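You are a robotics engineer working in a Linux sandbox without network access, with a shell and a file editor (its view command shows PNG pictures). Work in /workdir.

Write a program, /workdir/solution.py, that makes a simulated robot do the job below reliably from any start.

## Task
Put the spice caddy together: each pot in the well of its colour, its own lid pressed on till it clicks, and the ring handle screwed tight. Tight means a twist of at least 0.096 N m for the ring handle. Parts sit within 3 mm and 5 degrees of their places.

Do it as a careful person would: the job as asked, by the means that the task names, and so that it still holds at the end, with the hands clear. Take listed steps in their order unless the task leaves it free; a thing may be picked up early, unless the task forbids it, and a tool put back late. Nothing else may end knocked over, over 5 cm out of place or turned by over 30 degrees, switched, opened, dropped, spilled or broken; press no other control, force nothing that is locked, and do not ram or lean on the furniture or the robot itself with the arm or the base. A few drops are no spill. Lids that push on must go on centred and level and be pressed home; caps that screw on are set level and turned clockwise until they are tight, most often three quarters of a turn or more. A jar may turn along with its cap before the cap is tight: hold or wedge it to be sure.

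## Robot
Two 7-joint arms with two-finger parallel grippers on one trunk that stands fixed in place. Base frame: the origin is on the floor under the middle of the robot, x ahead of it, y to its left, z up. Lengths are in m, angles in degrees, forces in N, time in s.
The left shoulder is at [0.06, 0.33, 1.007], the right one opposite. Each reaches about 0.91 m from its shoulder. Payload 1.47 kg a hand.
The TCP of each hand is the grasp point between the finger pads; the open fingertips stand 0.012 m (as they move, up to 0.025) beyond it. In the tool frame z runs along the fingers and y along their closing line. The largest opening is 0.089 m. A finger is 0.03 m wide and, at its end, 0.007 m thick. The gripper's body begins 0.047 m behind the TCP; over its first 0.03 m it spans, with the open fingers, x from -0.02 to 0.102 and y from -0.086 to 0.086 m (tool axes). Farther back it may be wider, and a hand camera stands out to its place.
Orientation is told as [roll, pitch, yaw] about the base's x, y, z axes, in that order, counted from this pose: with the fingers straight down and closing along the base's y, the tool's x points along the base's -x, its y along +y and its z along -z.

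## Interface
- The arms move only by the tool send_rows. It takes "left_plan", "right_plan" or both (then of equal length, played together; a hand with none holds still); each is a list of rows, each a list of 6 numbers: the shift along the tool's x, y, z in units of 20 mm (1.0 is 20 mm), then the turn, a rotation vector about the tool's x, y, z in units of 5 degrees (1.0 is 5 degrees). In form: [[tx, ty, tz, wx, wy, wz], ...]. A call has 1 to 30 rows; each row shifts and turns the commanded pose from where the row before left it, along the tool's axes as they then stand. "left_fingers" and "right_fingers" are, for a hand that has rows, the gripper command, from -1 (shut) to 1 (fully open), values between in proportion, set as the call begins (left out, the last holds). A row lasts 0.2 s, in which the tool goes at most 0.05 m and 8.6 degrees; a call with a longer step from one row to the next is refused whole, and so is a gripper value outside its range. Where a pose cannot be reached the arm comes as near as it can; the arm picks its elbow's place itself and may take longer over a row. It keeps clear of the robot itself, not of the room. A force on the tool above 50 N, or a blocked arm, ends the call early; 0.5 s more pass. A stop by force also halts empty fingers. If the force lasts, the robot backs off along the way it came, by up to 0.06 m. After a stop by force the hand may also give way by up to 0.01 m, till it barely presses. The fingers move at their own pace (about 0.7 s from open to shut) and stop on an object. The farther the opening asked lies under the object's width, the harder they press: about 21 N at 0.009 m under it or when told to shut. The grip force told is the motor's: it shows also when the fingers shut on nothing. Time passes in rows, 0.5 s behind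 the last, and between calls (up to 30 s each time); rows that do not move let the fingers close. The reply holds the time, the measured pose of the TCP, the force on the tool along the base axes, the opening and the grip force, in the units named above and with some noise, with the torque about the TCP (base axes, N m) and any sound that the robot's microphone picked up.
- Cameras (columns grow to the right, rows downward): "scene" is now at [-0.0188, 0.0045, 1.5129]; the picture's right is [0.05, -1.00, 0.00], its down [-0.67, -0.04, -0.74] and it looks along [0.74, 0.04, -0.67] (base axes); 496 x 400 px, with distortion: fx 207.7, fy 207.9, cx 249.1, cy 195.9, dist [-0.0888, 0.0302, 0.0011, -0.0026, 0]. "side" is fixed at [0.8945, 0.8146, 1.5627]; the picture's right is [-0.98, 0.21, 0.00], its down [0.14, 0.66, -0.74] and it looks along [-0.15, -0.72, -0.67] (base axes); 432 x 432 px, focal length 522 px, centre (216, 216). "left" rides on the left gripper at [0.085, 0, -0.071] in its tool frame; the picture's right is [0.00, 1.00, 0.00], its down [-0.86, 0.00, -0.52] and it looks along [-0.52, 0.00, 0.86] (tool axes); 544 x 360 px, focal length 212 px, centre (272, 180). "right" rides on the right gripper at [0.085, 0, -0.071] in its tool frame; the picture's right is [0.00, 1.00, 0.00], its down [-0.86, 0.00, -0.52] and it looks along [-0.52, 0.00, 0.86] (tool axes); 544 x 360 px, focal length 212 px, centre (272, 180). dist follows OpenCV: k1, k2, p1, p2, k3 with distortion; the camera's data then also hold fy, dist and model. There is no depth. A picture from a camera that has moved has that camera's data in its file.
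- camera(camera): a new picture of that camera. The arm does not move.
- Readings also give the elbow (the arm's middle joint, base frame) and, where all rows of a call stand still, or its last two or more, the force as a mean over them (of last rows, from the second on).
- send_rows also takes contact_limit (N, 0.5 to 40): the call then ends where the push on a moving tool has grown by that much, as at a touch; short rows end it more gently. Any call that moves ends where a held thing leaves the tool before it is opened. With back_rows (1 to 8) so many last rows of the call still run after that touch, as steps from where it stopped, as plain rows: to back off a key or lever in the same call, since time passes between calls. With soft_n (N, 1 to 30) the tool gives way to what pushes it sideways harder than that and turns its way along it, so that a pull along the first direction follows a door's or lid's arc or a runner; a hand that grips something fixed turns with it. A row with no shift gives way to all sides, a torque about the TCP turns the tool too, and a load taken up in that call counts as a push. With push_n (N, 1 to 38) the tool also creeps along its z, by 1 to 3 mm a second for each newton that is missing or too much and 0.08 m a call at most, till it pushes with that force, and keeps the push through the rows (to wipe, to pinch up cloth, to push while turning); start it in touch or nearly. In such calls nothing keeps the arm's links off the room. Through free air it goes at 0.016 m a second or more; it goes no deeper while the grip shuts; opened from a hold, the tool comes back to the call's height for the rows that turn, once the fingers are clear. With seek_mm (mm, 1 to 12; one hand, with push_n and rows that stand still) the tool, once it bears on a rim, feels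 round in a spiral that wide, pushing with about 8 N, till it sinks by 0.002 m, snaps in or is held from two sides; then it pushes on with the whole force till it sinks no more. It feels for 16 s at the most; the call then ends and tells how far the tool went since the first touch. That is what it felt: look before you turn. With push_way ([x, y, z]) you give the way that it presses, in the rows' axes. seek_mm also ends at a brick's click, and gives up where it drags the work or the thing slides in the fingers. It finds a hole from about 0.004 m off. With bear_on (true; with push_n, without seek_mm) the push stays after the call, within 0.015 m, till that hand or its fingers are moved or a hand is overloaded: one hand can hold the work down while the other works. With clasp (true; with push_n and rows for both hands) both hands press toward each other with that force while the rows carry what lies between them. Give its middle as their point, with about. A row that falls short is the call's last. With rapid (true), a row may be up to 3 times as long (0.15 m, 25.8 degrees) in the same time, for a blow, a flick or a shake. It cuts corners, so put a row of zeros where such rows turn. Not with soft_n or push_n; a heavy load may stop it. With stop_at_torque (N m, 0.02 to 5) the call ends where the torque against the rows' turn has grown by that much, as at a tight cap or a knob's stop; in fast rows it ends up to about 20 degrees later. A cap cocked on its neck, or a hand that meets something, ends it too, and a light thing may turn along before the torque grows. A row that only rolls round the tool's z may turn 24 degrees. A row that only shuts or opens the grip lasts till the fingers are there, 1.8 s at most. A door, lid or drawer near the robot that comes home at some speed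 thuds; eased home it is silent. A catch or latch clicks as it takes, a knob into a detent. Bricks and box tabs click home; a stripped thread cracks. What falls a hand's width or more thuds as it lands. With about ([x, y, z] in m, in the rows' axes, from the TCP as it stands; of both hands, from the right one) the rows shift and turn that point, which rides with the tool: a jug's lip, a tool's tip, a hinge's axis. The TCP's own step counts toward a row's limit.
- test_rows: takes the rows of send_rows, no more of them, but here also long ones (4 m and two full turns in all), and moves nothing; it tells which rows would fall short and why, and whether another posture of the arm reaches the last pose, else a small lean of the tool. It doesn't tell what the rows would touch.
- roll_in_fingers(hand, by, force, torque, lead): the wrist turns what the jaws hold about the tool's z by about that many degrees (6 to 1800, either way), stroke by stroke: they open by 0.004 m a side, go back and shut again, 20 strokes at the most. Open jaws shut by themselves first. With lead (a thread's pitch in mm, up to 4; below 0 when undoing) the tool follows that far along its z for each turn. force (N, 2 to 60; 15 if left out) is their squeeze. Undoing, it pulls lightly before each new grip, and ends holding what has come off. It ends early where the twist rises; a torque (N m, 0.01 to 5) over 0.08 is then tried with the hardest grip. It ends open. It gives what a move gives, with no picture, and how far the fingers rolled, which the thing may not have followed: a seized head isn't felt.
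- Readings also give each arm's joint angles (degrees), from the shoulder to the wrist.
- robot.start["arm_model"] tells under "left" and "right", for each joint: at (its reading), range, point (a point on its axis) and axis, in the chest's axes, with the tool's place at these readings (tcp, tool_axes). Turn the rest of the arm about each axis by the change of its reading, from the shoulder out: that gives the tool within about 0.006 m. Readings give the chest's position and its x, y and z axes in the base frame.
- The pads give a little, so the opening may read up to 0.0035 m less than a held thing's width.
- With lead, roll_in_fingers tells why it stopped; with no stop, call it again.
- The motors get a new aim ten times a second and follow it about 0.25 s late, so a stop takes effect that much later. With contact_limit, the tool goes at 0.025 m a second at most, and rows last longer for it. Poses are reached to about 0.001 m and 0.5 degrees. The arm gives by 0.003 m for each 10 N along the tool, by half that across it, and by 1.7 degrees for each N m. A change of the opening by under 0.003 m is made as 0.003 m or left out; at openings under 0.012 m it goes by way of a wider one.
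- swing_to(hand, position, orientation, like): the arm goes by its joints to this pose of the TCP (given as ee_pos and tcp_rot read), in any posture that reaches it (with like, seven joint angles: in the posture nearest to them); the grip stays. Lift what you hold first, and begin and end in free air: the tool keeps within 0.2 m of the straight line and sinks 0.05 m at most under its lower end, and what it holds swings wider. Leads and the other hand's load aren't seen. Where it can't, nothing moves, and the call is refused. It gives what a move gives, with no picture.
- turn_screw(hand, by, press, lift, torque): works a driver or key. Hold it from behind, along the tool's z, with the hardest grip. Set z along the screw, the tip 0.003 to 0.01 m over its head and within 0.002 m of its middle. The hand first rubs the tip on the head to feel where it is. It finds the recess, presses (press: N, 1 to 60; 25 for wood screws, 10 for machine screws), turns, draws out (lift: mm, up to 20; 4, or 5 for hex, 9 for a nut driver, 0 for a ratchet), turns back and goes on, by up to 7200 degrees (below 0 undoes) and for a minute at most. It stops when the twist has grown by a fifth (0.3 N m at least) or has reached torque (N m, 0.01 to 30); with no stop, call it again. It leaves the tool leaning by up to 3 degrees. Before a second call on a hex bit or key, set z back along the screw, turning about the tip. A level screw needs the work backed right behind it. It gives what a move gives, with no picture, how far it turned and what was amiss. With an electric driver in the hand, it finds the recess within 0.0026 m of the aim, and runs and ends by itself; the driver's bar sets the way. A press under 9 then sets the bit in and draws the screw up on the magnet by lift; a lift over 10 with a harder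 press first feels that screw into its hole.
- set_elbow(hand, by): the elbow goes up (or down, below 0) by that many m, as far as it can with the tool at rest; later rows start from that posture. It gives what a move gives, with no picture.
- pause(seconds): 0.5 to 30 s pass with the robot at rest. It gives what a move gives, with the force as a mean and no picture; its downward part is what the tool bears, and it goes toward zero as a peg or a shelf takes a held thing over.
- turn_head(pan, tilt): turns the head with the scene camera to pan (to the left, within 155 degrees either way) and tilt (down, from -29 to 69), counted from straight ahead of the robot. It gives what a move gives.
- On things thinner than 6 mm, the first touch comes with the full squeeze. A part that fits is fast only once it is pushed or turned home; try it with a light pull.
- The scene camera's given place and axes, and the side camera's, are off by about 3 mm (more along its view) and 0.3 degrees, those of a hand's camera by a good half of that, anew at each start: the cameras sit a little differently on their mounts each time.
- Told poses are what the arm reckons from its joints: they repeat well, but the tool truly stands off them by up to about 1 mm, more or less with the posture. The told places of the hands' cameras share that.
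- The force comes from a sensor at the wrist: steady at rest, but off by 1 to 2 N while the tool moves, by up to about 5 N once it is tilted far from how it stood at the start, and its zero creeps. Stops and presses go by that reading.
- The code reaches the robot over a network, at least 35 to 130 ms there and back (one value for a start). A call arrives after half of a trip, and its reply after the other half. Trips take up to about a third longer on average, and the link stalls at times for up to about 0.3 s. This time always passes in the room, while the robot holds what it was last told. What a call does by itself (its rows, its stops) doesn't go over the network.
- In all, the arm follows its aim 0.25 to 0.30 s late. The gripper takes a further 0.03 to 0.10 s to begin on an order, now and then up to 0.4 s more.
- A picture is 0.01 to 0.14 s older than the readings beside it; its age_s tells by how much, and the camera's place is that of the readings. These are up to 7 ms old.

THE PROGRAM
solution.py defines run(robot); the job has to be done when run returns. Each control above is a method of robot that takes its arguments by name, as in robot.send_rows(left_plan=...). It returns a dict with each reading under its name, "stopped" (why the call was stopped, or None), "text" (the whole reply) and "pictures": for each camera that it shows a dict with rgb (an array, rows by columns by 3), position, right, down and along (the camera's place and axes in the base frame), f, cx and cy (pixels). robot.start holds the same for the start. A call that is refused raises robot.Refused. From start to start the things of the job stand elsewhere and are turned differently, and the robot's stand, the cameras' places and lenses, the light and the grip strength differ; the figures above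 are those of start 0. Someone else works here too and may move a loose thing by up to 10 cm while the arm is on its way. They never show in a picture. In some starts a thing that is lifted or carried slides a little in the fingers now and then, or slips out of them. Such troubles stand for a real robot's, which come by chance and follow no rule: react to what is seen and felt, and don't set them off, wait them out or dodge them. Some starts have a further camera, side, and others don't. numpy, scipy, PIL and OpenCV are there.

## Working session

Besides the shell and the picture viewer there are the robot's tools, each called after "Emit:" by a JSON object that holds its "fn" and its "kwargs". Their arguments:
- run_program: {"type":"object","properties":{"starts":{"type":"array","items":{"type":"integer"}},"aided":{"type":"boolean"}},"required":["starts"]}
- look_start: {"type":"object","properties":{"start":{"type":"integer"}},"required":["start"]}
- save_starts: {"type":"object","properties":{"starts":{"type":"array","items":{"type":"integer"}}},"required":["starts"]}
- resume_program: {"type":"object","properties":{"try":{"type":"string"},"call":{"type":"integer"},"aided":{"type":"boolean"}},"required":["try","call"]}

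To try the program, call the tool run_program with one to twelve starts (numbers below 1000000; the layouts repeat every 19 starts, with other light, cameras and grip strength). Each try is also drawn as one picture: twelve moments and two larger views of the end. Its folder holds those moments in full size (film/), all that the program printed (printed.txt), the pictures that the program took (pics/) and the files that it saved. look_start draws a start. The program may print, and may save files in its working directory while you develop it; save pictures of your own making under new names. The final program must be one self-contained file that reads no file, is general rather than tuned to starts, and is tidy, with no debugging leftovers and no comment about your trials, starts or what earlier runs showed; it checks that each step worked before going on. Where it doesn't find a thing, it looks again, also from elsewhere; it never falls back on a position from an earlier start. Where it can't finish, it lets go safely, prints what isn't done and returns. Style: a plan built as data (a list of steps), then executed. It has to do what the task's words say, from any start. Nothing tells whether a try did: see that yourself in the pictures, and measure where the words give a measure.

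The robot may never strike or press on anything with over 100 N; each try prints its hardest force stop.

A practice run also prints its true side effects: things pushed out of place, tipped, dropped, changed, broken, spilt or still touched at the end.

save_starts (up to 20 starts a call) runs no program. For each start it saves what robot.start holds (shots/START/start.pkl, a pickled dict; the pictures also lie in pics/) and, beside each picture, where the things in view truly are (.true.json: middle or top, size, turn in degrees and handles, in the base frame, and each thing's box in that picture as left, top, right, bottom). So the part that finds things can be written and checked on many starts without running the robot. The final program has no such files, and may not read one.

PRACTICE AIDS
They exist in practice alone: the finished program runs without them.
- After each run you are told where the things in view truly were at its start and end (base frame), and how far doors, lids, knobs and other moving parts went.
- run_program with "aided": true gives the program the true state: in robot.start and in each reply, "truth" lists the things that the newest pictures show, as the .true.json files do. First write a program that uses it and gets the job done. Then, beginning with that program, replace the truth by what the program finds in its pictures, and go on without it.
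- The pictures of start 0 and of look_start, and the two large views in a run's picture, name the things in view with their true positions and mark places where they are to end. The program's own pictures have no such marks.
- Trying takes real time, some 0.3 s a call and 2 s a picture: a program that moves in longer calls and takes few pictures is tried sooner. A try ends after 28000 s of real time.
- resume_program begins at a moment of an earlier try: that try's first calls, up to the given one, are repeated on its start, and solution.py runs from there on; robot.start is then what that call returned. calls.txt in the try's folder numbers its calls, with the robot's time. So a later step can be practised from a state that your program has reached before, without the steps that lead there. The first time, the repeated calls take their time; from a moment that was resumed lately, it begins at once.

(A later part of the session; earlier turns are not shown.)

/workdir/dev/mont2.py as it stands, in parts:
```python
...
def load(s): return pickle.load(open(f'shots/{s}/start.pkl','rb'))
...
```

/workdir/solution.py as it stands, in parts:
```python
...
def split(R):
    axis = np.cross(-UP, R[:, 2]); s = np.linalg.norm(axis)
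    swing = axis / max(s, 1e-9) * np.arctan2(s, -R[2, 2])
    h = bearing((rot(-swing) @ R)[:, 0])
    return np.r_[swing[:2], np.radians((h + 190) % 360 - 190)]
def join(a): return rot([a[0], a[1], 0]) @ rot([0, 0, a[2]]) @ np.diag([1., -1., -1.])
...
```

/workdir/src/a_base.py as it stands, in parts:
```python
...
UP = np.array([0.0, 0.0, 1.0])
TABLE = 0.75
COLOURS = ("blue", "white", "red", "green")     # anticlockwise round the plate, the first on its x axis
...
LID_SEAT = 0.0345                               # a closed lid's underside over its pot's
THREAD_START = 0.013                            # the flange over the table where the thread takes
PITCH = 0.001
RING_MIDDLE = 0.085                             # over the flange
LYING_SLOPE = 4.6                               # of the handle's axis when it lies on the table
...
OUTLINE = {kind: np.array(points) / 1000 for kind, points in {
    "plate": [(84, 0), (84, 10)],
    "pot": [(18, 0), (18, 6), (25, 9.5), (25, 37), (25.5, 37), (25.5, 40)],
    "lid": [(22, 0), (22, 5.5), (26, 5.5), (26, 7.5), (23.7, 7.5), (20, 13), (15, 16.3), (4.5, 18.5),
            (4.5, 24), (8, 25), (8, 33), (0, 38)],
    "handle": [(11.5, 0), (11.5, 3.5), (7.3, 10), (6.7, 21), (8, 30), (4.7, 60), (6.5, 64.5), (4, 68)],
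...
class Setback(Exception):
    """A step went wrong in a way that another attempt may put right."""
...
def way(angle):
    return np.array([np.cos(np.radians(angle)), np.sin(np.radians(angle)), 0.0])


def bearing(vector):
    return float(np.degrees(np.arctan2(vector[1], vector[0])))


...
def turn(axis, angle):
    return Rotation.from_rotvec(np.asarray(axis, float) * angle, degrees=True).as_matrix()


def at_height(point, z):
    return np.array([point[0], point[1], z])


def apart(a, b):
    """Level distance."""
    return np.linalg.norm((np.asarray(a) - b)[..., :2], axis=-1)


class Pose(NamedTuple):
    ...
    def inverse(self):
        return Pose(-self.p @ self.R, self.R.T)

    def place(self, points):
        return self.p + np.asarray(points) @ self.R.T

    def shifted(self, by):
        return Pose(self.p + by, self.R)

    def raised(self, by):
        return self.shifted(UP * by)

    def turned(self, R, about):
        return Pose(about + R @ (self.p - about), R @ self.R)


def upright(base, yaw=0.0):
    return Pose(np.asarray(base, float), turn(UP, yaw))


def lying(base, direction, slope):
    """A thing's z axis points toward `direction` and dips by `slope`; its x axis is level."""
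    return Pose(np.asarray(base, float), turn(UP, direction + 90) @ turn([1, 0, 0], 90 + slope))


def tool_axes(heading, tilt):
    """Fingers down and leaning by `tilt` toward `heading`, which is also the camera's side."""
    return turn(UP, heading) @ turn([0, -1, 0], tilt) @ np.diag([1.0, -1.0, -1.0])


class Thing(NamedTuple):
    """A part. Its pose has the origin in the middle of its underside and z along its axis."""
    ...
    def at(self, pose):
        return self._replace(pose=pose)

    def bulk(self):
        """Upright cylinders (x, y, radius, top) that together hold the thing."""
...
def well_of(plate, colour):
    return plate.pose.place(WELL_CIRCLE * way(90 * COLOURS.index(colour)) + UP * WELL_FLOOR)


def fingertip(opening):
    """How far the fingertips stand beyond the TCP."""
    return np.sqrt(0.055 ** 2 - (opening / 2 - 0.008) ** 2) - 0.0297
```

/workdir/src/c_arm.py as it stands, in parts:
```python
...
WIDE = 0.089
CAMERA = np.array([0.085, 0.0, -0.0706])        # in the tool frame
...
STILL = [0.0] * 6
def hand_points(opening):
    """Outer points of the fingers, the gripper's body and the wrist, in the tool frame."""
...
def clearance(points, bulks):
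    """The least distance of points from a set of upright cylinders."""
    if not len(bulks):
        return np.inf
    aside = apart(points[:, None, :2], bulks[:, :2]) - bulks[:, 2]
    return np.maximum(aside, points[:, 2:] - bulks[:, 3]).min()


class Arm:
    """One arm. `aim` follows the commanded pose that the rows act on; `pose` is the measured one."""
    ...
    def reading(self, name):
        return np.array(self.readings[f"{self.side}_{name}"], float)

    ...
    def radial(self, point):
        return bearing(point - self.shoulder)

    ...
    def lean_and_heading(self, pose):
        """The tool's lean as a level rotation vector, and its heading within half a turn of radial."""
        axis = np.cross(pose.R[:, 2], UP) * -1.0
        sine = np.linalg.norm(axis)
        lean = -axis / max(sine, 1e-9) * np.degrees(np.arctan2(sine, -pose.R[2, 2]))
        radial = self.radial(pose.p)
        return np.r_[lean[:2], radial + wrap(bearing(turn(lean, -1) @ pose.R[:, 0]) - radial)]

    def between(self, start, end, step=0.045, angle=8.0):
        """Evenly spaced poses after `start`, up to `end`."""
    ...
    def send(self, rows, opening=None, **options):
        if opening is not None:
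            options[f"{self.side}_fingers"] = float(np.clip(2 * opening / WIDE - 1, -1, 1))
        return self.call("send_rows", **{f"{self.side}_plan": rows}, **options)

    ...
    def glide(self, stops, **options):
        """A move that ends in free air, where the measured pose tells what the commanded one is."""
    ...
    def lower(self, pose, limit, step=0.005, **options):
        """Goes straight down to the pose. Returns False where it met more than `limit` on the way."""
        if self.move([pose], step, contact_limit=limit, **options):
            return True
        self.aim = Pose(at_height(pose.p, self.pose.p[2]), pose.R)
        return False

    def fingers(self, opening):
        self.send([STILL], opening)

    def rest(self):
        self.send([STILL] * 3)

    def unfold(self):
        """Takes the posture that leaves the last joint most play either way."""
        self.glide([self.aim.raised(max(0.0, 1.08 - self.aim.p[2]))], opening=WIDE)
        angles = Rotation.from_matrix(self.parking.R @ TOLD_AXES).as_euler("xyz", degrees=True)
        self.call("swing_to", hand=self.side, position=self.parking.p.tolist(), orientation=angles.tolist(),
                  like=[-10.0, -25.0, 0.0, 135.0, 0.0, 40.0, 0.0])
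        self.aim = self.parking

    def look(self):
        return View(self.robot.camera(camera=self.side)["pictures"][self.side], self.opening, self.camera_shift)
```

```bash
cd /workdir; python3 - <<'E'
s=open('src/c_arm.py').read()
s=s.replace("axis = np.cross(pose.R[:, 2], UP) * -1.0","axis = np.cross(pose.R[:, 2], UP)").replace("lean = -axis / max","lean = axis / max")
open('src/c_arm.py','w').write(s)
E
cat > src/d_job.py <<'E'
# ---------------------------------------------------------------- grips

HOVER = 0.055
STAND_UP_TILT = 56
STROKE = 90
TIGHT = 0.16                                    # N m asked of the ring handle, with a margin
YAWS = range(0, 360, 15)


class Grip(NamedTuple):
    pose: Pose                                  # of the tool, in the thing's frame
    width: float                                # what the fingers close on
    opening: float                              # on the way in and out
    cost: float


def corner_grip(corner, R, width):
    """The tool pose that puts the pads' low corner at a point."""
    return Pose(corner - R @ [-0.015, 0, fingertip(width)], R)


def ring_grip(heading, tilt, width):
    R = tool_axes(heading, tilt)
    return Pose(UP * RING_MIDDLE - R[:, 2] * (fingertip(width) - 0.007), R)


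def shaft_grip(handle, heading, tilt, roll):
    """Grips a lying handle by the bulge of its shaft, the fingertips just clear of the table."""
    width, opening, bulge = 0.0155, 0.034, handle.pose.place(UP * 0.032)
    R = turn(way(heading), roll) @ tool_axes(heading, tilt)
    slope = np.tan(np.radians(max(tilt, 1)))
    behind = (min(0.007 / slope, 0.03 * np.cos(np.radians(tilt))) - 0.007 * slope) / 2
    pose = corner_grip(bulge - way(heading) * behind, R, width)
    tips = pose.place([(x, y, fingertip(width)) for x in (-0.015, 0.015) for y in (-0.024, 0.024)])
    across = np.cross(R[:, 1], way(heading))
    pose = pose.shifted(across / across[2] * (bulge[2] - 0.007 - tips[:, 2].min()))
    return Grip(handle.pose.inverse() @ pose, width, opening, abs(roll) / 4 + abs(tilt - 25) / 30)


def grips_for(thing):
    if thing.kind == "handle" and thing.stands:
        return [Grip(ring_grip(heading, tilt, 0.007), 0.007, 0.036, (tilt - 20) / 6)
                for heading, tilt in product((0, 180), (20, 26, 32, 38))]
    if thing.kind == "handle":
        direction = bearing(thing.pose.R[:, 2])
        return [shaft_grip(thing, direction + end, tilt, roll)
                for end, tilt, roll in product((0, 180), (0, 12, 25, 35, 45), range(-20, 21, 5))]
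    width, opening, behind, height = {"pot": (0.05, 0.064, 0.003, 0.015), "lid": (0.016, 0.04, 0.007, 0.0195)}[thing.kind]
    return [Grip(corner_grip(UP * height - way(heading) * behind, tool_axes(heading, tilt), width), width, opening,
                 (tilt - 31) / 6) for heading, tilt in product(YAWS, (31, 38, 45))]


def stand_up_grip(handle):
    return shaft_grip(handle, bearing(-handle.pose.R[:, 2]), STAND_UP_TILT, 0)._replace(cost=0.0)


class Move(NamedTuple):
    cost: float
    arm: Arm
    grip: Grip
    goal: Pose                                  # of the thing


# ---------------------------------------------------------------- the job

SURVEY = {"left": [(0.62, 0.12), (0.62, 0.32)], "right": [(0.62, -0.12), (0.62, -0.32)]}


class Job:
    def __init__(self, robot):
        readings = dict(robot.start)
        self.arms = [Arm(robot, side, readings) for side in ("left", "right")]
        self.things = {}                        # by name, as last seen
        self.mounted = set()
        self.room = Room()

    # ---- finding things

    def survey(self, arm, point):
        """Looks down on the table from high above a point and notes what is there."""
        R = tool_axes(0, 28)
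        self.travel(arm, Pose(at_height(point, TABLE + 0.40) - R @ CAMERA, R), WIDE)
        view = arm.look()
        self.room.note(view)
        seen = {thing.name: thing for thing in find_things(view) if thing.name not in self.mounted}
        for thing in seen.values():
            self.note(thing)
        return seen

    def note(self, thing):
        """Remembers a thing. What is mounted on the plate goes along with the plate."""
        if thing.kind == "plate" and "plate" in self.things:
            change = thing.pose @ self.things["plate"].pose.inverse()
            for name in self.mounted:
                self.things[name] = self.things[name].at(change @ self.things[name].pose)
        self.things[thing.name] = thing

    def find(self, name):
        """Looks for a thing, first from near where it was last, then from the other viewpoints."""
        last = self.things[name].pose.p if name in self.things else np.array([0.62, 0.0, TABLE])
        viewpoints = [(arm, point) for arm in self.arms for point in SURVEY[arm.side]]
        for arm, point in sorted(viewpoints, key=lambda v: abs(apart(last[:2], v[1]) - 0.14)):
            seen = self.survey(arm, point)
            if name in seen:
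                return seen[name]
        raise Setback(f"the {name} is nowhere to be seen")

    def bulks(self, but=""):
        return np.vstack([np.zeros((0, 4))] + [t.bulk() for name, t in self.things.items() if name != but])

    # ---- choosing how to move a thing

    @staticmethod
    def effort(arm, pose, opening, bulks):
        """How awkward a tool pose is: infinite where it is out of reach or in something's way."""
        slack = min(arm.slack(pose), arm.slack(pose.raised(HOVER)))
        if slack < 0.006:
            return np.inf
        twist = abs(arm.lean_and_heading(pose)[2] - arm.radial(pose.p))
        clear = clearance(pose.place(hand_points(opening)), bulks)
        if twist > 140 or clear < -0.002:
            return np.inf
        return twist / 60 + max(0.0, 0.025 - slack) / 0.008 + max(0.0, 0.01 - clear) / 0.002

    def choose(self, thing, grips, goals):
        """The easiest way to take a thing to one of the goals; goals(arm, grip) gives (pose, cost) pairs."""
        bulks, best = self.bulks(but=thing.name), None
        starts = [(grip.cost + self.effort(arm, thing.pose @ grip.pose, grip.opening, bulks), arm, grip)
                  for arm, grip in product(self.arms, grips)]
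        for cost, arm, grip in sorted(starts, key=lambda start: start[0]):
            if cost >= (best.cost - 0.5 if best else np.inf):
                break
            for goal, extra in goals(arm, grip):
                total = cost + extra + self.effort(arm, goal @ grip.pose, grip.opening, bulks)
                if total < (best.cost if best else np.inf):
                    best = Move(total, arm, grip, goal)
        return best

    def seat_of(self, thing):
        plate = self.things["plate"]
        if thing.kind == "pot":
            return well_of(plate, thing.colour)
        if thing.kind == "lid":
            return self.things[f"{thing.colour} pot"].pose.place(UP * LID_SEAT)
        return plate.pose.place(UP * THREAD_START)

    def move_to_seat(self, thing):
        seat = self.seat_of(thing)

        def goals(arm, grip):
            if thing.kind != "handle":
                return [(upright(seat, yaw), 0.0) for yaw in YAWS]
            first = upright(seat, arm.radial(seat) + STROKE / 2 - bearing(grip.pose.R[:, 0]))
            last = first.turned(turn(UP, -STROKE), seat)
            return [(first, self.effort(arm, last @ grip.pose, grip.opening, []))]

        return self.choose(thing, grips_for(thing), goals) if thing.stands else None

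    def move_to_stopover(self, thing):
        """A move to a bare place on the table from which the thing is easier to take further."""
        spots = self.room.spots(self.bulks(but=thing.name), thing.middle)
        bulks = self.bulks(but=thing.name)
        yaws = YAWS if thing.kind == "handle" else [0]
        onward = [(pose, self.move_to_seat(thing.at(pose)), cost)
                  for (spot, cost), yaw in product(spots, yaws) for pose in [upright(spot, yaw)]]
        standing = [(pose.turned(turn(UP, yaw), pose.p), cost + move.cost) for pose, move, cost in onward if move
                    for yaw in ([0] if thing.kind == "handle" else YAWS)]
        if thing.stands:
            return self.choose(thing, grips_for(thing), lambda arm, grip: standing)
        move = self.choose(thing, [stand_up_grip(thing)], lambda arm, grip: standing)
        if move:
            return move
        laid = []
        for (spot, cost), yaw in product(spots, YAWS):
            handle = thing.at(lying(spot - way(yaw) * 0.052 + UP * 0.0115, yaw, LYING_SLOPE))
            grip = stand_up_grip(handle)
            laid.append((handle.pose, cost + min(self.effort(arm, handle.pose @ grip.pose, grip.opening, bulks)
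                                                 for arm in self.arms)))
        laid = sorted(laid, key=lambda goal: goal[1])[:60]
        return self.choose(thing, grips_for(thing), lambda arm, grip: laid)

    # ---- moving things

    def travel(self, arm, goal, opening=None):
        """Takes the hand to a pose, over whatever is in the way, with the other hand parked."""
        for other in self.arms:
            if other is not arm and apart(other.aim.p, other.parking.p) > 0.01:
                self.pass_over(other, other.parking)
        self.pass_over(arm, goal, opening)

    def pass_over(self, arm, goal, opening=None):
        points = hand_points(max(arm.opening, opening or 0.0))
        bulks = self.bulks(but=arm.load.name if arm.load else "")
        if arm.load:
            rims = [r * way(a) + UP * z for r, z in OUTLINE[arm.load.kind] for a in range(0, 360, 60)]
            points = np.vstack([points, arm.load.pose.place(rims)])
        bulks = np.vstack([bulks, [0, 0, 9, TABLE + 0.005]])
        for level in np.arange(min(arm.aim.p[2], goal.p[2]), TABLE + 0.35, 0.01):
            ends = [pose.raised(max(0.0, level - pose.p[2])) for pose in (arm.aim, goal)]
            if all(clearance(pose.place(points), bulks) > 0.01 for pose in arm.between(*ends, step=0.015)):
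                break
        else:
            ends = []
        arm.glide([*ends, goal], step=0.03 if arm.load else 0.045, opening=opening)

    def pick(self, thing, move):
        arm, grip = move.arm, move.grip
        self.travel(arm, (thing.pose @ grip.pose).raised(HOVER), WIDE)
        seen = refine(arm.look(), thing)
        if not seen:
            raise Setback(f"the {thing.name} is not where it was")
        self.note(seen)
        pose = seen.pose @ grip.pose
        arm.glide([pose.raised(HOVER - 0.01)], opening=grip.opening)
        if not arm.lower(pose, 8):
            raise Setback(f"the fingers met something on the way to the {thing.name}")
        arm.fingers(0)
        if abs(arm.opening - grip.width) > 0.004:
            raise Setback(f"the fingers did not get the {thing.name}")
        held = arm.pose.inverse() @ seen.pose
        pinched = held.place(grip.pose.p)
        arm.load = seen.at(held.shifted([0, -pinched[1], 0]))
        arm.glide([pose.raised(0.03)], step=0.015)

    def let_go(self, arm, opening):
        """Opens the fingers and draws them up, clear of the thing."""
        thing = arm.load.at(arm.pose @ arm.load.pose)
        arm.fingers(opening)
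        arm.load = None
        self.note(thing)
        arm.glide([arm.pose.raised(HOVER + 0.015 if thing.kind != "handle" else 0.1)])

    def set_down(self, move):
        arm = move.arm
        pose = move.goal @ arm.load.pose.inverse()
        self.travel(arm, pose.raised(0.015))
        if not arm.lower(pose.raised(-0.0015), 6, step=0.003) and arm.pose.p[2] > pose.p[2] + 0.008:
            raise Setback(f"something is in the way of the {arm.load.name}")
        self.let_go(arm, max(move.grip.opening, 0.06 if arm.load.kind == "handle" else 0.0))

    def aim_at_seat(self, move):
        """Sights the seat and the held thing in one picture. Returns the tool pose that joins the two."""
        arm, goal = move.arm, move.goal
        pose = goal @ arm.load.pose.inverse()
        lift = max(0.025, TABLE + 0.055 - goal.p[2]) if arm.load.kind != "handle" else 0.08
        self.travel(arm, pose.shifted(UP * lift - way(bearing(pose.R[:, 0])) * 0.05))
        view = arm.look()
        if abs(arm.opening - move.grip.width) > 0.004:
            raise Setback(f"the {arm.load.name} has slipped out")
        arm.load = in_hand(view, arm.load)
        plate = refine(view, self.things["plate"], [self.things[name] for name in self.mounted], arm.load)
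        if not plate:
            raise Setback("the plate is not where it was")
        self.note(plate)
        if arm.load.kind == "lid":
            pot = refine(view, self.things[f"{arm.load.colour} pot"], [], arm.load)
            if not pot:
                raise Setback(f"the {arm.load.colour} pot is not in its well")
            self.note(pot)
        return Pose(self.seat_of(arm.load), goal.R) @ arm.load.pose.inverse()

    def insert(self, move):
        """Lowers the held thing into its seat, and feels for the seat if it comes to rest on the edge."""
        arm = move.arm
        pose = self.aim_at_seat(move)
        self.travel(arm, pose.raised(0.016))
        arm.lower(pose.raised(-0.002), 10, step=0.003, still=2)
        if arm.pose.p[2] - pose.p[2] > 0.009:
            raise Setback(f"something is in the way of the {arm.load.name}")
        if arm.pose.p[2] - pose.p[2] > 0.0022:
            arm.send([STILL] * 5, push_n=9, seek_mm=4, push_way=(-arm.aim.R[2]).tolist())
            arm.aim = arm.pose.raised(-0.006)
        if arm.pose.p[2] - pose.p[2] > 0.003:
            raise Setback(f"the {arm.load.name} did not go in")

    def bring(self, name):
        """Takes a part to its seat, by way of a stopover if need be. Returns the move if it arrived."""
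        thing = self.find(name)
        if "plate" not in self.things:
            self.find("plate")
        move = self.move_to_seat(thing)
        if move:
            self.pick(thing, move)
            self.insert(move)
            return move
        move = self.move_to_stopover(thing)
        if not move:
            raise Setback(f"there is no way to take hold of the {name}")
        self.pick(thing, move)
        self.set_down(move)
        return None

    # ---- the steps of the plan; each returns whether it is done

    def get_ready(self):
        for arm in self.arms:
            arm.unfold()
        for arm in reversed(self.arms):
            self.survey(arm, SURVEY[arm.side][0])
        return True

    def seat_pot(self, colour):
        move = self.bring(f"{colour} pot")
        if not move:
            return False
        self.let_go(move.arm, move.grip.opening - 0.003)
        return self.confirm(move.arm, f"{colour} pot")

    def close_lid(self, colour):
        for arm in self.arms:
            arm.sounds = ""
        move = self.bring(f"{colour} lid")
        if not move:
            return False
        arm = move.arm
        for force in (18, 24, 30):
            if "snap" not in arm.sounds:
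                arm.lower(arm.aim.raised(-0.035), force, step=0.002)
        self.let_go(arm, move.grip.opening)
        return "snap" in arm.sounds and self.confirm(arm, f"{colour} lid")

    def start_handle(self):
        self.handle_move = self.bring("handle")
        return bool(self.handle_move)

    def screw_handle(self):
        arm = self.handle_move.arm
        self.mounted.add("handle")
        axis = (arm.pose @ arm.load.pose).p
        tilt = np.degrees(np.arccos(-arm.aim.R[2, 2]))
        heading = bearing(arm.aim.R[:, 0])
        arm.rest()
        for stroke in range(24):
            width = (0.007, 0.039)[stroke % 2]
            arc = [upright(axis - UP * PITCH * (stroke * STROKE + angle) / 360) @ ring_grip(heading - angle, tilt, width)
                   for angle in np.linspace(0, STROKE, 13)]
            if stroke:
                arm.fingers(0.058)
                arm.load = None
                arm.move(arc[-2::-1])
                arm.fingers(0)
            if not arm.move(arc[1:], stop_at_torque=0.12):
                break
        for _ in range(12):
            arm.move([arm.aim.turned(turn(UP, -3), axis)], still=3)
            if arm.reading("moment")[2] > 0.22:
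                break
        arm.fingers(0.058)
        arm.rest()
        arm.glide([arm.aim.raised(0.07)])
        return True

    def confirm(self, arm, name):
        """Checks by eye that a part sits in its seat."""
        arm.fingers(WIDE)
        thing = self.things[name]
        seat = self.seat_of(thing)
        seen = refine(arm.look(), thing.at(upright(seat)))
        if not seen or apart(seen.pose.p, seat) > 0.003:
            return False
        self.note(seen)
        self.mounted.add(name)
        return True

    def recover(self):
        for arm in self.arms:
            if arm.load and arm.opening > 0.004:
                arm.lower(arm.aim.raised(-0.15), 5)
            arm.load = None
            if arm.aim.p[2] < TABLE + 0.2:
                arm.fingers(min(WIDE, arm.opening + 0.02))
                arm.glide([arm.aim.raised(0.08)])

    def stand_clear(self):
        for arm in self.arms:
            self.pass_over(arm, arm.parking, WIDE)
        return True


class Step(NamedTuple):
    what: str
    action: object
    arguments: tuple = ()
    attempts: int = 5


PLAN = [
    Step("get ready and look over the table", Job.get_ready),
    *(Step(f"put the {colour} pot in its well", Job.seat_pot, (colour,)) for colour in COLOURS),
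    *(Step(f"press the {colour} lid on", Job.close_lid, (colour,)) for colour in COLOURS),
    Step("set the ring handle on the stud", Job.start_handle, attempts=8),
    Step("screw the ring handle tight", Job.screw_handle),
    Step("draw the hands back", Job.stand_clear),
]


def carry_out(job, step):
    for _ in range(step.attempts):
        try:
            if step.action(job, *step.arguments):
                return True
        except Setback as setback:
            print(f"{step.what}: {setback}")
            job.recover()
    return False


def run(robot):
    job = Job(robot)
    for index, step in enumerate(PLAN):
        if not carry_out(job, step):
            job.stand_clear()
            print("Not done: " + "; ".join(left.what for left in PLAN[index:]))
            return
    print("The spice caddy is together.")
E
cat > dev/truthvision.py <<'E'
class View:
    def __init__(s, picture, opening, shift): s.truth = picture['truth']
def from_truth(t):
    n = t['name']; c = np.array(t['centre'], float); w = n.split()
    if n == 'caddy plate': return Thing('plate', '', upright(at_height(c, TABLE), t['yaw'] + 45))
    if n == 'ring handle':
        if t['tilt'] < 20: return Thing('handle', '', upright(c - UP * .052, t['yaw']))
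        P = lying(c, t['yaw'] - 90, t['tilt'] - 90); return Thing('handle', '', P.shifted(-P.R[:, 2] * .052))
    if t['tilt'] > 20: return None
    if n.endswith('spice pot'): return Thing('pot', w[0], upright(c - UP * .02))
    if n.endswith('pot lid'): return Thing('lid', w[0], upright(c - UP * .019))
def find_things(view): return [x for x in map(from_truth, view.truth) if x]
def refine(view, thing, others=(), load=None):
    for t in find_things(view):
        if t.name == thing.name and apart(t.middle, thing.middle) < .015:
            return t if t.kind in ('plate', 'handle') else t.at(Pose(t.pose.p, thing.pose.R))
def in_hand(view, load): return load
class Room:
    def __init__(s): s.places = []
    def note(s, view):
        for t in find_things(view):
            if t.kind == 'lid' and t.pose.p[2] < .752 and all(apart(t.pose.p, q) > .02 for q in s.places): s.places.append(at_height(t.pose.p, TABLE))
    def spots(s, bulks, near):
        c = s.places + [(a + b) / 2 for i, a in enumerate(s.places) for b in s.places[:i]]
        return [(p, apart(p, near) / .2) for p in c if p[0] > .555 and clearance(p[None], bulks) > .06]

E
cat > dev/logwrap.py <<'E'

# ------------- development logging
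import pickle as _pk, sys as _sys, time as _time, traceback as _tb, builtins as _bi
_log = open('log.txt', 'w')
def LOG(*a): _log.write(' '.join(map(str, a)) + '\n'); _log.flush()
def print(*a): _bi.print(*a); LOG('PRINT', *a)
np.set_printoptions(suppress=True, linewidth=200, precision=4)
def _who():
    f = _sys._getframe(2); out = []
    while f:
        if f.f_code.co_name not in ('call', 'send', 'move', 'run', '_run', 'carry_out', '<module>', 'look', 'pass_over', 'bring') and f.f_globals is globals(): out.append(f.f_code.co_name)
        f = f.f_back
    return '<'.join(out[:3])
class _Spy:
    def __init__(s, r): s.r = r; s.start = r.start; s.Refused = r.Refused; s.n = 0; s.job = None; s.t = _time.process_time()
    def __getattr__(s, name):
        def f(**kw):
            cpu = _time.process_time() - s.t
            rep = getattr(s.r, name)(**kw); s.n += 1; who = _who()
            if name == 'camera':
                p = rep['pictures'][kw['camera']]; p['truth'] = rep.get('truth') or []
                arm = [a for a in s.job.arms if a.side == kw['camera']][0]
                d = {k: v for k, v in p.items() if k != 'rgb'}; d['png'] = cv2.imencode('.png', np.asarray(p['rgb']))[1]
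                T = lambda t: t and (t.kind, t.colour, t.pose.p, t.pose.R)
                d.update(who=who, cam=kw['camera'], opening=arm.opening, tool=tuple(arm.pose), load=T(arm.load), things=[T(t) for t in s.job.things.values()], mounted=set(s.job.mounted), shift=arm.camera_shift)
                _pk.dump(d, open(f'v{s.n:03d}.pkl', 'wb')); LOG(s.n, 'camera', kw['camera'], who, f'cpu={cpu:.1f}' if cpu > .5 else '')
            else:
                h = kw.get('hand') or ('left' if 'left_plan' in kw else 'right')
                extra = [l[:150] for l in rep['text'].split('\n') if not l.startswith(('left_', 'right_', 'chest', 'head', 'clock')) and 'joints allow' not in l]
                opt = {k.replace(h + '_', ''): round(v, 2) for k, v in kw.items() if isinstance(v, (int, float))}
                LOG(s.n, who, h[0], f"t={rep['clock']}", (np.array(rep[h + '_ee_pos']) * 1e3).round(1).tolist(), rep[h + '_tcp_rot'], 'F', rep[h + '_wrist_force'], 'Mz', rep[h + '_moment'][2], 'o', rep[h + '_opening'], opt or '', extra or '', f'cpu={cpu:.1f}' if cpu > .5 else '')
            s.t = _time.process_time()
            return rep
        return f
_Job_init = Job.__init__
def _init(self, robot): _Job_init(self, robot); robot.job = self
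Job.__init__ = _init
_carry = carry_out
def carry_out(job, step): LOG('=====', step.what); return _carry(job, step)
_run = run
def run(robot):
    try: _run(_Spy(robot))
    except Exception: LOG(_tb.format_exc()); raise
E
cat src/a_base.py dev/truthvision.py src/c_arm.py src/d_job.py dev/logwrap.py > solution.py; python3 -c "import solution"
```

```text
(no output)
```

Emit:
{"fn": "run_program", "kwargs": {"starts": [0,17], "aided": true}}

```text
start 0: the program crashed; ended at 100 s after 63 calls; force stops 0; side effects: none; picture: runs/014_start0/film.png
truly, at the start (base frame, m): caddy plate middle [0.71, 0.064, 0.758], turned -83.0 degrees; red spice pot middle [0.576, 0.288, 0.77], turned -85.0 degrees; green spice pot middle [0.793, 0.309, 0.77], turned -62.0 degrees; blue spice pot middle [0.564, 0.148, 0.77], turned -72.0 degrees; white spice pot middle [0.738, 0.212, 0.77], turned -97.0 degrees; ring handle middle [0.776, -0.117, 0.757], turned -13.0 degrees; red pot lid middle [0.641, -0.127, 0.769], turned -167.0 degrees; green pot lid middle [0.636, -0.256, 0.769], turned 168.0 degrees; blue pot lid middle [0.758, -0.253, 0.769], turned 139.0 degrees; white pot lid middle [0.554, -0.18, 0.769], turned -80.0 degrees
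truly, at the end (base frame, m): caddy plate middle [0.71, 0.064, 0.758], turned -83.0 degrees; red spice pot middle [0.671, 0.095, 0.774], turned -99.0 degrees; green spice pot middle [0.793, 0.309, 0.77], turned -62.0 degrees; blue spice pot middle [0.75, 0.033, 0.774], turned -102.0 degrees; white spice pot middle [0.741, 0.104, 0.774], turned -142.0 degrees; ring handle middle [0.776, -0.117, 0.757], turned -13.0 degrees; red pot lid middle [0.641, -0.127, 0.769], turned -167.0 degrees; green pot lid middle [0.636, -0.256, 0.769], turned 168.0 degrees; blue pot lid middle [0.758, -0.253, 0.769], turned 139.0 degrees; white pot lid middle [0.554, -0.18, 0.769], turned -80.0 degrees; water jug middle [0.65, 0.7, 0.855], turned -160.0 degrees; plain brass plate middle [0.75, -0.41, 0.76], turned 0.0 degrees; white and green sack middle [1.196, 0.134, 0.789]
Traceback (most recent call last):
  File "solution.py", line 769, in run
    try: _run(_Spy(robot))
         ~~~~^^^^^^^^^^^^^
  File "solution.py", line 723, in run
    if not carry_out(job, step):
           ~~~~~~~~~^^^^^^^^^^^
  File "solution.py", line 766, in carry_out
    def carry_out(job, step): LOG('=====', step.what); return _carry(job, step)
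                                                              ~~~~~~^^^^^^^^^^^
  File "solution.py", line 712, in carry_out
    if step.action(job, *step.arguments):
       ~~~~~~~~~~~^^^^^^^^^^^^^^^^^^^^^^
  File "solution.py", line 615, in seat_pot
    move = self.bring(f"{colour} pot")
  File "solution.py", line 595, in bring
    self.pick(thing, move)
    ~~~~~~~~~^^^^^^^^^^^^^
  File "solution.py", line 521, in pick
    seen = refine(arm.look(), thing)
  File "solution.py", line 156, in refine
    for t in find_things(view):
             ~~~~~~~~~~~^^^^^^
  File "solution.py", line 154, in find_things
    def find_things(view): return [x for x in map(from_truth, view.truth) if x]
                                              ~~~^^^^^^^^^^^^^^^^^^^^^^^^
  File "solution.py", line 151, in from_truth
    if t['tilt'] > 20: return None
       ~^^^^^^^^
KeyError: 'tilt'

start 17: the program ran to its end; ended at 478 s after 267 calls; force stops 0; side effects: none; picture: runs/014_start17/film.png
truly, at the start (base frame, m): caddy plate middle [0.676, 0.168, 0.758], turned -91.0 degrees; red spice pot middle [0.575, 0.386, 0.77], turned -64.0 degrees; green spice pot middle [0.682, 0.41, 0.77], turned -66.0 degrees; blue spice pot middle [0.618, 0.309, 0.77], turned -95.0 degrees; white spice pot middle [0.693, 0.316, 0.77], turned -96.0 degrees; ring handle middle [0.783, -0.034, 0.757], turned 162.0 degrees; red pot lid middle [0.645, -0.017, 0.769], turned 89.0 degrees; green pot lid middle [0.573, -0.016, 0.769], turned -176.0 degrees; blue pot lid middle [0.646, -0.156, 0.769], turned 40.0 degrees; white pot lid middle [0.552, -0.104, 0.769], turned -4.0 degrees
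truly, at the end (base frame, m): caddy plate middle [0.675, 0.171, 0.758], turned -101.0 degrees; red spice pot middle [0.647, 0.212, 0.774], turned -87.0 degrees; green spice pot middle [0.634, 0.144, 0.774], turned -119.0 degrees; blue spice pot middle [0.703, 0.13, 0.774], turned -120.0 degrees; white spice pot middle [0.716, 0.199, 0.774], turned -180.0 degrees; ring handle middle [0.675, 0.171, 0.811], turned -157.0 degrees; red pot lid middle [0.647, 0.212, 0.807], turned 95.0 degrees; green pot lid middle [0.634, 0.144, 0.807], turned -161.0 degrees; blue pot lid middle [0.703, 0.13, 0.807], turned 48.0 degrees; white pot lid middle [0.716, 0.199, 0.807], turned 18.0 degrees; plain brass plate middle [0.75, -0.31, 0.76], turned 0.0 degrees
press the green lid on: the fingers did not get the green lid
The spice caddy is together.
```

```bash
cd /workdir; sed -i "s/if t\['tilt'\] > 20: return None/if t.get('tilt', 99) > 20: return None/" dev/truthvision.py; cut -c1-250 runs/014_start17/log.txt | awk '/=====/{n++} n==1||n==2||n==6||n==9||n==10' | sed 's/the force on the tool changed by as much as was asked.*/contact/'
```

```text
===== get ready and look over the table
1 glide<unfold<get_ready l t=1.2 [486.8, 416.8, 1080.3] [0.0, -0.1, 0.0] F [0.3, 0.1, 0.3] Mz 0.01 o 0.0889 {'fingers': 1.0}  
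2 unfold<get_ready l t=5.6 [470.4, 439.8, 1069.8] [0.0, 31.2, -179.9] F [0.0, -1.1, -0.1] Mz 0.08 o 0.0889   
3 glide<unfold<get_ready r t=6.5 [445.4, -124.3, 1080.7] [0.0, 0.0, 0.0] F [0.1, -0.1, 0.0] Mz 0.0 o 0.0889 {'fingers': 1.0}  
4 unfold<get_ready r t=9.8 [470.2, -439.8, 1069.9] [0.2, 30.9, -179.8] F [-0.3, -0.2, 0.3] Mz 0.01 o 0.0889   
5 glide<travel<survey r t=12.6 [578.1, -120.2, 1047.5] [0.0, 27.9, 179.9] F [-0.3, -0.1, 0.1] Mz 0.0 o 0.0889 {'fingers': 1.0}  
6 camera right survey<get_ready 
7 glide<travel<survey r t=15.5 [470.1, -439.9, 1069.5] [-0.3, 31.1, 180.0] F [-0.1, 0.1, -0.1] Mz 0.0 o 0.0889   
8 glide<travel<survey l t=18.2 [577.8, 119.6, 1048.6] [0.0, 28.0, -179.9] F [-0.2, -1.4, -0.2] Mz 0.09 o 0.0889 {'fingers': 1.0}  
9 camera left survey<get_ready 
===== put the blue pot in its well
10 glide<travel<survey l t=19.7 [578.3, 120.1, 1048.1] [0.0, 28.0, -179.9] F [-0.2, -1.3, 0.0] Mz 0.09 o 0.0889 {'fingers': 1.0}  
11 camera left survey<find<seat_pot 
12 glide<travel<pick l t=22.4 [615.7, 309.4, 846.6] [0.0, 31.0, -179.9] F [-0.1, -1.7, -0.4] Mz 0.12 o 0.0889 {'fingers': 1.0}  
13 camera left pick<seat_pot 
14 glide<pick<seat_pot l t=23.4 [616.1, 309.3, 836.6] [0.0, 31.0, -180.0] F [0.0, -1.5, -0.2] Mz 0.11 o 0.064 {'fingers': 0.44}  
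15 lower<pick<seat_pot l t=25.8 [616.3, 308.9, 792.0] [0.1, 31.0, -180.0] F [0.4, -0.8, -0.4] Mz 0.06 o 0.064 {'contact_limit': 8}  
16 fingers<pick<seat_pot l t=27.3 [616.2, 309.0, 792.1] [0.0, 31.0, -180.0] F [-0.2, -1.3, 2.6] Mz 0.1 o 0.0503 {'fingers': -1.0}  
17 glide<pick<seat_pot l t=28.7 [616.4, 309.4, 821.9] [0.0, 31.0, -180.0] F [-0.1, -1.2, -1.9] Mz 0.09 o 0.0503   
18 glide<travel<aim_at_seat l t=31.1 [661.1, 146.2, 846.9] [-0.1, 31.1, 165.1] F [0.1, -1.0, -2.1] Mz 0.08 o 0.0503   
19 camera left aim_at_seat<insert<seat_pot 
20 glide<travel<insert l t=32.9 [708.9, 132.0, 811.6] [-0.1, 31.1, 165.0] F [-0.3, -1.1, -1.8] Mz 0.09 o 0.0503   
21 lower<insert<seat_pot l t=35.1 [708.9, 132.4, 796.4] [-0.1, 31.2, 165.0] F [0.9, 0.1, 1.3] Mz 0.06 o 0.0503 {'contact_limit': 10}  
22 fingers<let_go<seat_pot l t=36.1 [709.2, 132.4, 794.2] [-0.1, 31.0, 165.0] F [-0.2, -1.0, 0.2] Mz 0.08 o 0.0608 {'fingers': 0.37}  
23 glide<let_go<seat_pot l t=37.2 [708.5, 132.1, 864.9] [-0.1, 31.0, 165.0] F [-0.3, -1.4, 0.2] Mz 0.11 o 0.0608   
24 fingers<confirm<seat_pot l t=38.2 [708.4, 132.2, 864.7] [-0.1, 31.0, 165.0] F [-0.2, -1.4, 0.4] Mz 0.11 o 0.0889 {'fingers': 1.0}  
25 camera left confirm<seat_pot 
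===== press the blue lid on
75 glide<travel<survey l t=127.0 [471.1, 440.2, 1070.9] [0.0, 31.0, 179.7] F [-0.1, -1.0, 0.0] Mz 0.07 o 0.0889   
76 glide<travel<survey r t=128.9 [578.0, -319.3, 1048.9] [-0.2, 28.0, 179.9] F [-0.2, -0.3, 0.0] Mz 0.02 o 0.0889 {'fingers': 1.0}  
77 camera right survey<find<close_lid 
78 glide<travel<pick r t=131.4 [638.8, -157.4, 855.2] [-0.1, 31.1, -164.9] F [-0.2, -0.3, 0.0] Mz 0.02 o 0.0889 {'fingers': 1.0}  
79 camera right pick<close_lid 
80 glide<pick<close_lid r t=133.0 [638.7, -157.1, 845.5] [-0.2, 31.1, -164.9] F [-0.1, -0.2, 0.0] Mz 0.02 o 0.0402 {'fingers': -0.1}  
81 lower<pick<close_lid r t=135.6 [639.2, -157.0, 799.7] [-0.2, 31.1, -164.9] F [-0.1, -0.1, -0.4] Mz 0.01 o 0.0402 {'contact_limit': 8}  
82 fingers<pick<close_lid r t=136.8 [639.2, -157.3, 799.6] [-0.2, 31.1, -164.9] F [0.1, -0.8, 0.1] Mz 0.03 o 0.016 {'fingers': -1.0}  
83 glide<pick<close_lid r t=138.1 [639.6, -157.4, 830.2] [-0.2, 31.1, -164.9] F [-0.1, -0.2, -1.0] Mz 0.02 o 0.016   
84 glide<travel<aim_at_seat r t=141.1 [658.8, 106.4, 863.9] [-0.6, 31.5, -150.1] F [-0.1, -0.4, -1.1] Mz 0.02 o 0.016   
85 camera right aim_at_seat<insert<close_lid 
86 glide<travel<insert r t=142.8 [702.1, 129.6, 855.4] [-0.6, 31.5, -150.2] F [-0.2, -0.4, -1.1] Mz 0.02 o 0.016   
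87 lower<insert<close_lid r t=145.2 [701.6, 130.0, 838.9] [-0.6, 31.5, -150.2] F [0.0, -0.1, 1.9] Mz 0.01 o 0.016 {'contact_limit': 10}  
88 lower<close_lid r t=148.3 [703.5, 130.9, 834.8] [-0.5, 32.6, -150.2] F [-1.4, -1.0, 1.3] Mz 0.03 o 0.016 {'contact_limit': 18} ['heard: snap', "stopped in row 13 (right hand): contact
89 fingers<let_go<close_lid r t=149.2 [704.6, 130.9, 834.8] [-0.5, 32.6, -150.2] F [-0.1, -0.4, -0.2] Mz 0.02 o 0.0402 {'fingers': -0.1}  
90 glide<let_go<close_lid r t=150.4 [705.3, 131.6, 904.9] [-1.0, 34.2, -150.5] F [-0.1, -0.4, 0.0] Mz 0.03 o 0.0402   
91 fingers<confirm<close_lid r t=151.6 [705.3, 131.6, 904.7] [-1.0, 34.2, -150.5] F [-0.1, -0.4, -0.3] Mz 0.02 o 0.0889 {'fingers': 1.0}  
92 camera right confirm<close_lid 
===== press the green lid on
128 glide<travel<survey l t=207.2 [577.5, 119.9, 1048.2] [0.0, 28.1, 179.8] F [-0.5, -1.3, 0.4] Mz 0.09 o 0.0885 {'fingers': 1.0}  
129 camera left survey<find<close_lid 
130 glide<travel<pick l t=210.1 [470.9, 440.3, 1069.7] [0.1, 30.9, 179.9] F [-0.1, -1.1, 0.4] Mz 0.09 o 0.0885   
131 glide<travel<pick r t=213.4 [566.6, -18.8, 852.6] [0.0, 30.8, -150.0] F [-0.2, -0.4, -0.1] Mz 0.02 o 0.0889 {'fingers': 1.0}  
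132 camera right pick<close_lid 
133 glide<pick<close_lid r t=214.5 [566.9, -19.8, 843.6] [0.0, 30.8, -150.0] F [-0.1, -0.5, -0.1] Mz 0.02 o 0.0398 {'fingers': -0.1}  
134 lower<pick<close_lid r t=216.9 [566.3, -19.8, 798.0] [0.0, 30.8, -150.1] F [-0.4, -0.2, -0.2] Mz -0.01 o 0.0398 {'contact_limit': 8}  
135 fingers<pick<close_lid r t=218.0 [566.0, -19.6, 798.0] [0.0, 30.8, -150.0] F [-0.1, -0.4, 0.0] Mz 0.01 o 0.0 {'fingers': -1.0}  
PRINT press the green lid on: the fingers did not get the green lid
136 fingers<recover r t=219.0 [566.0, -19.6, 798.0] [0.0, 30.8, -150.0] F [0.0, -0.3, -0.1] Mz 0.02 o 0.0199 {'fingers': -0.55}  
137 glide<recover r t=220.2 [566.2, -19.5, 877.8] [0.0, 30.8, -150.0] F [0.0, -0.4, -0.1] Mz 0.02 o 0.0199   
138 glide<travel<survey r t=223.6 [469.8, -439.9, 1070.3] [0.0, 31.1, -179.7] F [0.1, -0.5, 0.1] Mz 0.04 o 0.0199   
139 glide<travel<survey l t=226.4 [577.6, 120.1, 1048.1] [0.0, 28.0, 179.9] F [-0.1, -1.2, 0.3] Mz 0.08 o 0.0885 {'fingers': 1.0}  
140 camera left survey<find<close_lid 
141 glide<travel<pick l t=229.3 [471.3, 441.0, 1069.2] [0.1, 30.9, 179.7] F [-0.5, -1.3, 0.1] Mz 0.1 o 0.0885   
142 glide<travel<pick r t=233.0 [535.9, -92.1, 853.0] [0.2, 30.9, -149.7] F [-0.1, -0.5, 0.0] Mz 0.02 o 0.0889 {'fingers': 1.0}  
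143 camera right pick<close_lid 
144 glide<pick<close_lid r t=234.6 [535.6, -91.5, 843.2] [0.2, 30.9, -149.7] F [0.0, -0.3, -0.1] Mz 0.01 o 0.0402 {'fingers': -0.1}  
145 lower<pick<close_lid r t=237.0 [535.8, -91.6, 797.6] [0.1, 30.9, -149.7] F [-0.1, -0.3, -0.5] Mz 0.01 o 0.0402 {'contact_limit': 8}  
146 fingers<pick<close_lid r t=238.2 [535.8, -91.8, 798.5] [0.2, 31.0, -149.7] F [0.2, -0.3, 0.0] Mz 0.02 o 0.016 {'fingers': -1.0}  
147 glide<pick<close_lid r t=239.5 [535.6, -91.7, 828.2] [0.2, 30.9, -149.7] F [0.0, -0.4, -1.1] Mz 0.02 o 0.016   
148 glide<travel<aim_at_seat r t=242.1 [597.7, 97.5, 860.9] [0.2, 31.0, -134.8] F [-0.1, -0.4, -1.1] Mz 0.01 o 0.016   
149 camera right aim_at_seat<insert<close_lid 
150 glide<travel<insert r t=243.8 [632.6, 132.6, 852.0] [0.2, 31.0, -134.8] F [-0.1, -0.5, -1.2] Mz 0.01 o 0.016   
151 lower<insert<close_lid r t=246.0 [632.7, 132.6, 837.7] [0.2, 31.1, -134.7] F [0.1, 0.0, 2.2] Mz 0.02 o 0.016 {'contact_limit': 10}  
152 lower<close_lid r t=248.7 [634.2, 134.0, 834.9] [0.0, 31.9, -134.9] F [-1.8, -1.6, 0.6] Mz 0.01 o 0.016 {'contact_limit': 18} ['heard: snap', "stopped in row 11 (right hand): contact
153 fingers<let_go<close_lid r t=249.7 [634.9, 135.0, 834.6] [0.1, 31.9, -134.9] F [0.0, -0.4, -0.3] Mz 0.01 o 0.0402 {'fingers': -0.1}  
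154 glide<let_go<close_lid r t=250.9 [636.8, 135.0, 904.4] [0.1, 32.9, -135.0] F [0.1, -0.6, -0.2] Mz 0.03 o 0.0402   
155 fingers<confirm<close_lid r t=252.0 [636.4, 135.3, 904.2] [0.0, 32.9, -135.0] F [-0.1, -0.6, -0.2] Mz 0.02 o 0.0889 {'fingers': 1.0}  
156 camera right confirm<close_lid 
===== set the ring handle on the stud
157 glide<travel<survey r t=254.7 [576.7, -121.5, 1043.3] [-1.0, 29.0, 179.4] F [0.1, -0.5, 0.1] Mz 0.02 o 0.0889 {'fingers': 1.0}  
158 camera right survey<find<start_handle 
159 glide<travel<pick r t=259.5 [773.8, -57.1, 835.2] [-0.3, 34.7, -108.1] F [0.0, -0.6, -0.3] Mz 0.0 o 0.0889 {'fingers': 1.0}  cpu=1.4
160 camera right pick<start_handle 
161 glide<pick<start_handle r t=260.7 [774.8, -57.7, 825.3] [-0.4, 34.9, -108.2] F [0.2, -0.5, -0.5] Mz 0.02 o 0.0335 {'fingers': -0.24}  
162 lower<pick<start_handle r t=263.1 [774.6, -56.8, 779.8] [-0.5, 34.9, -108.2] F [0.0, -0.4, -0.7] Mz 0.01 o 0.0335 {'contact_limit': 8}  
163 fingers<pick<start_handle r t=264.3 [774.7, -57.1, 781.0] [-0.4, 34.9, -108.2] F [0.4, -0.6, 0.2] Mz 0.02 o 0.0144 {'fingers': -1.0}  
164 glide<pick<start_handle r t=265.8 [775.0, -57.1, 810.1] [-0.5, 34.9, -108.2] F [0.1, -0.3, -1.7] Mz 0.01 o 0.0144   
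165 glide<travel<set_down r t=268.4 [657.0, -38.3, 796.7] [-0.6, 35.7, -60.6] F [0.4, -0.5, -1.5] Mz -0.01 o 0.0144   
166 lower<set_down<start_handle r t=270.2 [656.7, -37.7, 781.1] [-0.5, 35.6, -60.0] F [-0.1, 0.6, 1.4] Mz -0.01 o 0.0144 {'contact_limit': 6}  
167 fingers<let_go<set_down r t=271.4 [656.6, -38.5, 778.8] [-0.6, 35.6, -60.1] F [0.3, -0.6, -0.4] Mz -0.01 o 0.0597 {'fingers': 0.35}  
168 glide<let_go<set_down r t=272.9 [655.7, -37.8, 879.0] [-0.8, 35.6, -60.3] F [0.4, -0.3, -0.5] Mz 0.01 o 0.0597   
169 glide<travel<survey r t=277.5 [470.9, -440.3, 1071.1] [-0.1, 30.9, -179.9] F [-0.1, -0.4, 0.1] Mz 0.02 o 0.0597   
170 glide<travel<survey l t=280.2 [577.1, 119.5, 1047.4] [0.1, 27.9, 179.8] F [-0.2, -1.3, -0.3] Mz 0.09 o 0.0885 {'fingers': 1.0}  
171 camera left survey<find<start_handle 
172 glide<travel<pick l t=284.7 [648.0, -26.3, 833.6] [0.4, 56.1, 120.0] F [0.1, -0.9, 1.6] Mz 0.03 o 0.0885 {'fingers': 1.0}  cpu=1.2
173 camera left pick<start_handle 
174 glide<pick<start_handle l t=286.3 [649.1, -25.1, 823.1] [-0.5, 55.9, 119.5] F [0.2, -1.1, 2.0] Mz 0.04 o 0.0335 {'fingers': -0.24}  
175 lower<pick<start_handle l t=288.7 [649.6, -25.9, 778.2] [-0.5, 55.9, 119.5] F [0.3, -0.9, 2.4] Mz 0.02 o 0.0335 {'contact_limit': 8}  
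176 fingers<pick<start_handle l t=289.8 [649.7, -25.7, 778.1] [-0.5, 55.9, 119.5] F [0.2, -0.8, 2.0] Mz 0.05 o 0.0148 {'fingers': -1.0}  
177 glide<pick<start_handle l t=291.2 [650.1, -26.0, 808.4] [-0.5, 55.9, 119.5] F [0.4, -0.9, 0.3] Mz 0.0 o 0.0148   
178 glide<travel<set_down l t=295.0 [598.7, -33.4, 805.1] [0.7, -39.3, 59.4] F [-1.2, -0.9, -2.1] Mz -0.06 o 0.0148   
179 lower<set_down<start_handle l t=296.8 [598.5, -34.1, 789.8] [0.7, -39.3, 59.5] F [-2.0, -0.3, -0.5] Mz -0.07 o 0.0148 {'contact_limit': 6}  
180 fingers<let_go<set_down l t=298.0 [598.2, -34.1, 789.7] [0.2, -38.9, 59.8] F [-0.9, -0.9, -1.4] Mz -0.04 o 0.0601 {'fingers': 0.35}  
181 glide<let_go<set_down l t=299.4 [597.9, -34.0, 890.7] [0.2, -38.9, 59.8] F [-1.3, -0.6, -1.3] Mz -0.09 o 0.0601   
182 glide<travel<survey l t=304.1 [578.3, 119.7, 1048.1] [-0.1, 28.2, -180.0] F [-0.5, -1.6, 0.1] Mz 0.11 o 0.0889 {'fingers': 1.0}  
183 camera left survey<find<start_handle 
184 glide<travel<pick l t=306.4 [602.4, -13.3, 906.4] [-0.2, 19.6, 151.0] F [-0.1, -0.8, 0.7] Mz 0.04 o 0.0889 {'fingers': 1.0}  
185 camera left pick<start_handle 
186 glide<pick<start_handle l t=308.0 [602.1, -13.0, 897.4] [-0.3, 19.9, 151.0] F [-0.2, -1.2, 0.5] Mz 0.07 o 0.0355 {'fingers': -0.19}  
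187 lower<pick<start_handle l t=310.6 [602.7, -13.1, 852.7] [-0.3, 19.8, 151.0] F [0.1, -0.9, 0.5] Mz 0.04 o 0.0355 {'contact_limit': 8}  
188 fingers<pick<start_handle l t=311.8 [602.7, -13.4, 852.7] [-0.3, 19.8, 151.0] F [-0.5, -1.1, 0.6] Mz 0.04 o 0.0062 {'fingers': -1.0}  
189 glide<pick<start_handle l t=313.1 [602.1, -13.1, 882.7] [-0.3, 19.8, 151.0] F [0.1, -0.4, -1.0] Mz 0.01 o 0.0062   
190 glide<travel<aim_at_seat l t=316.1 [627.5, 142.8, 946.1] [-0.6, 19.9, -149.4] F [-0.6, -1.1, -1.3] Mz 0.02 o 0.0062   
191 camera left aim_at_seat<insert<start_handle 
192 glide<travel<insert l t=318.0 [669.8, 167.8, 882.3] [-0.6, 19.9, -149.4] F [-0.6, -1.0, -1.4] Mz 0.03 o 0.0062   
193 lower<insert<start_handle l t=320.4 [669.4, 167.3, 865.9] [-0.4, 19.9, -149.4] F [-0.9, -1.1, 0.9] Mz 0.0 o 0.0062 {'contact_limit': 10}  
```

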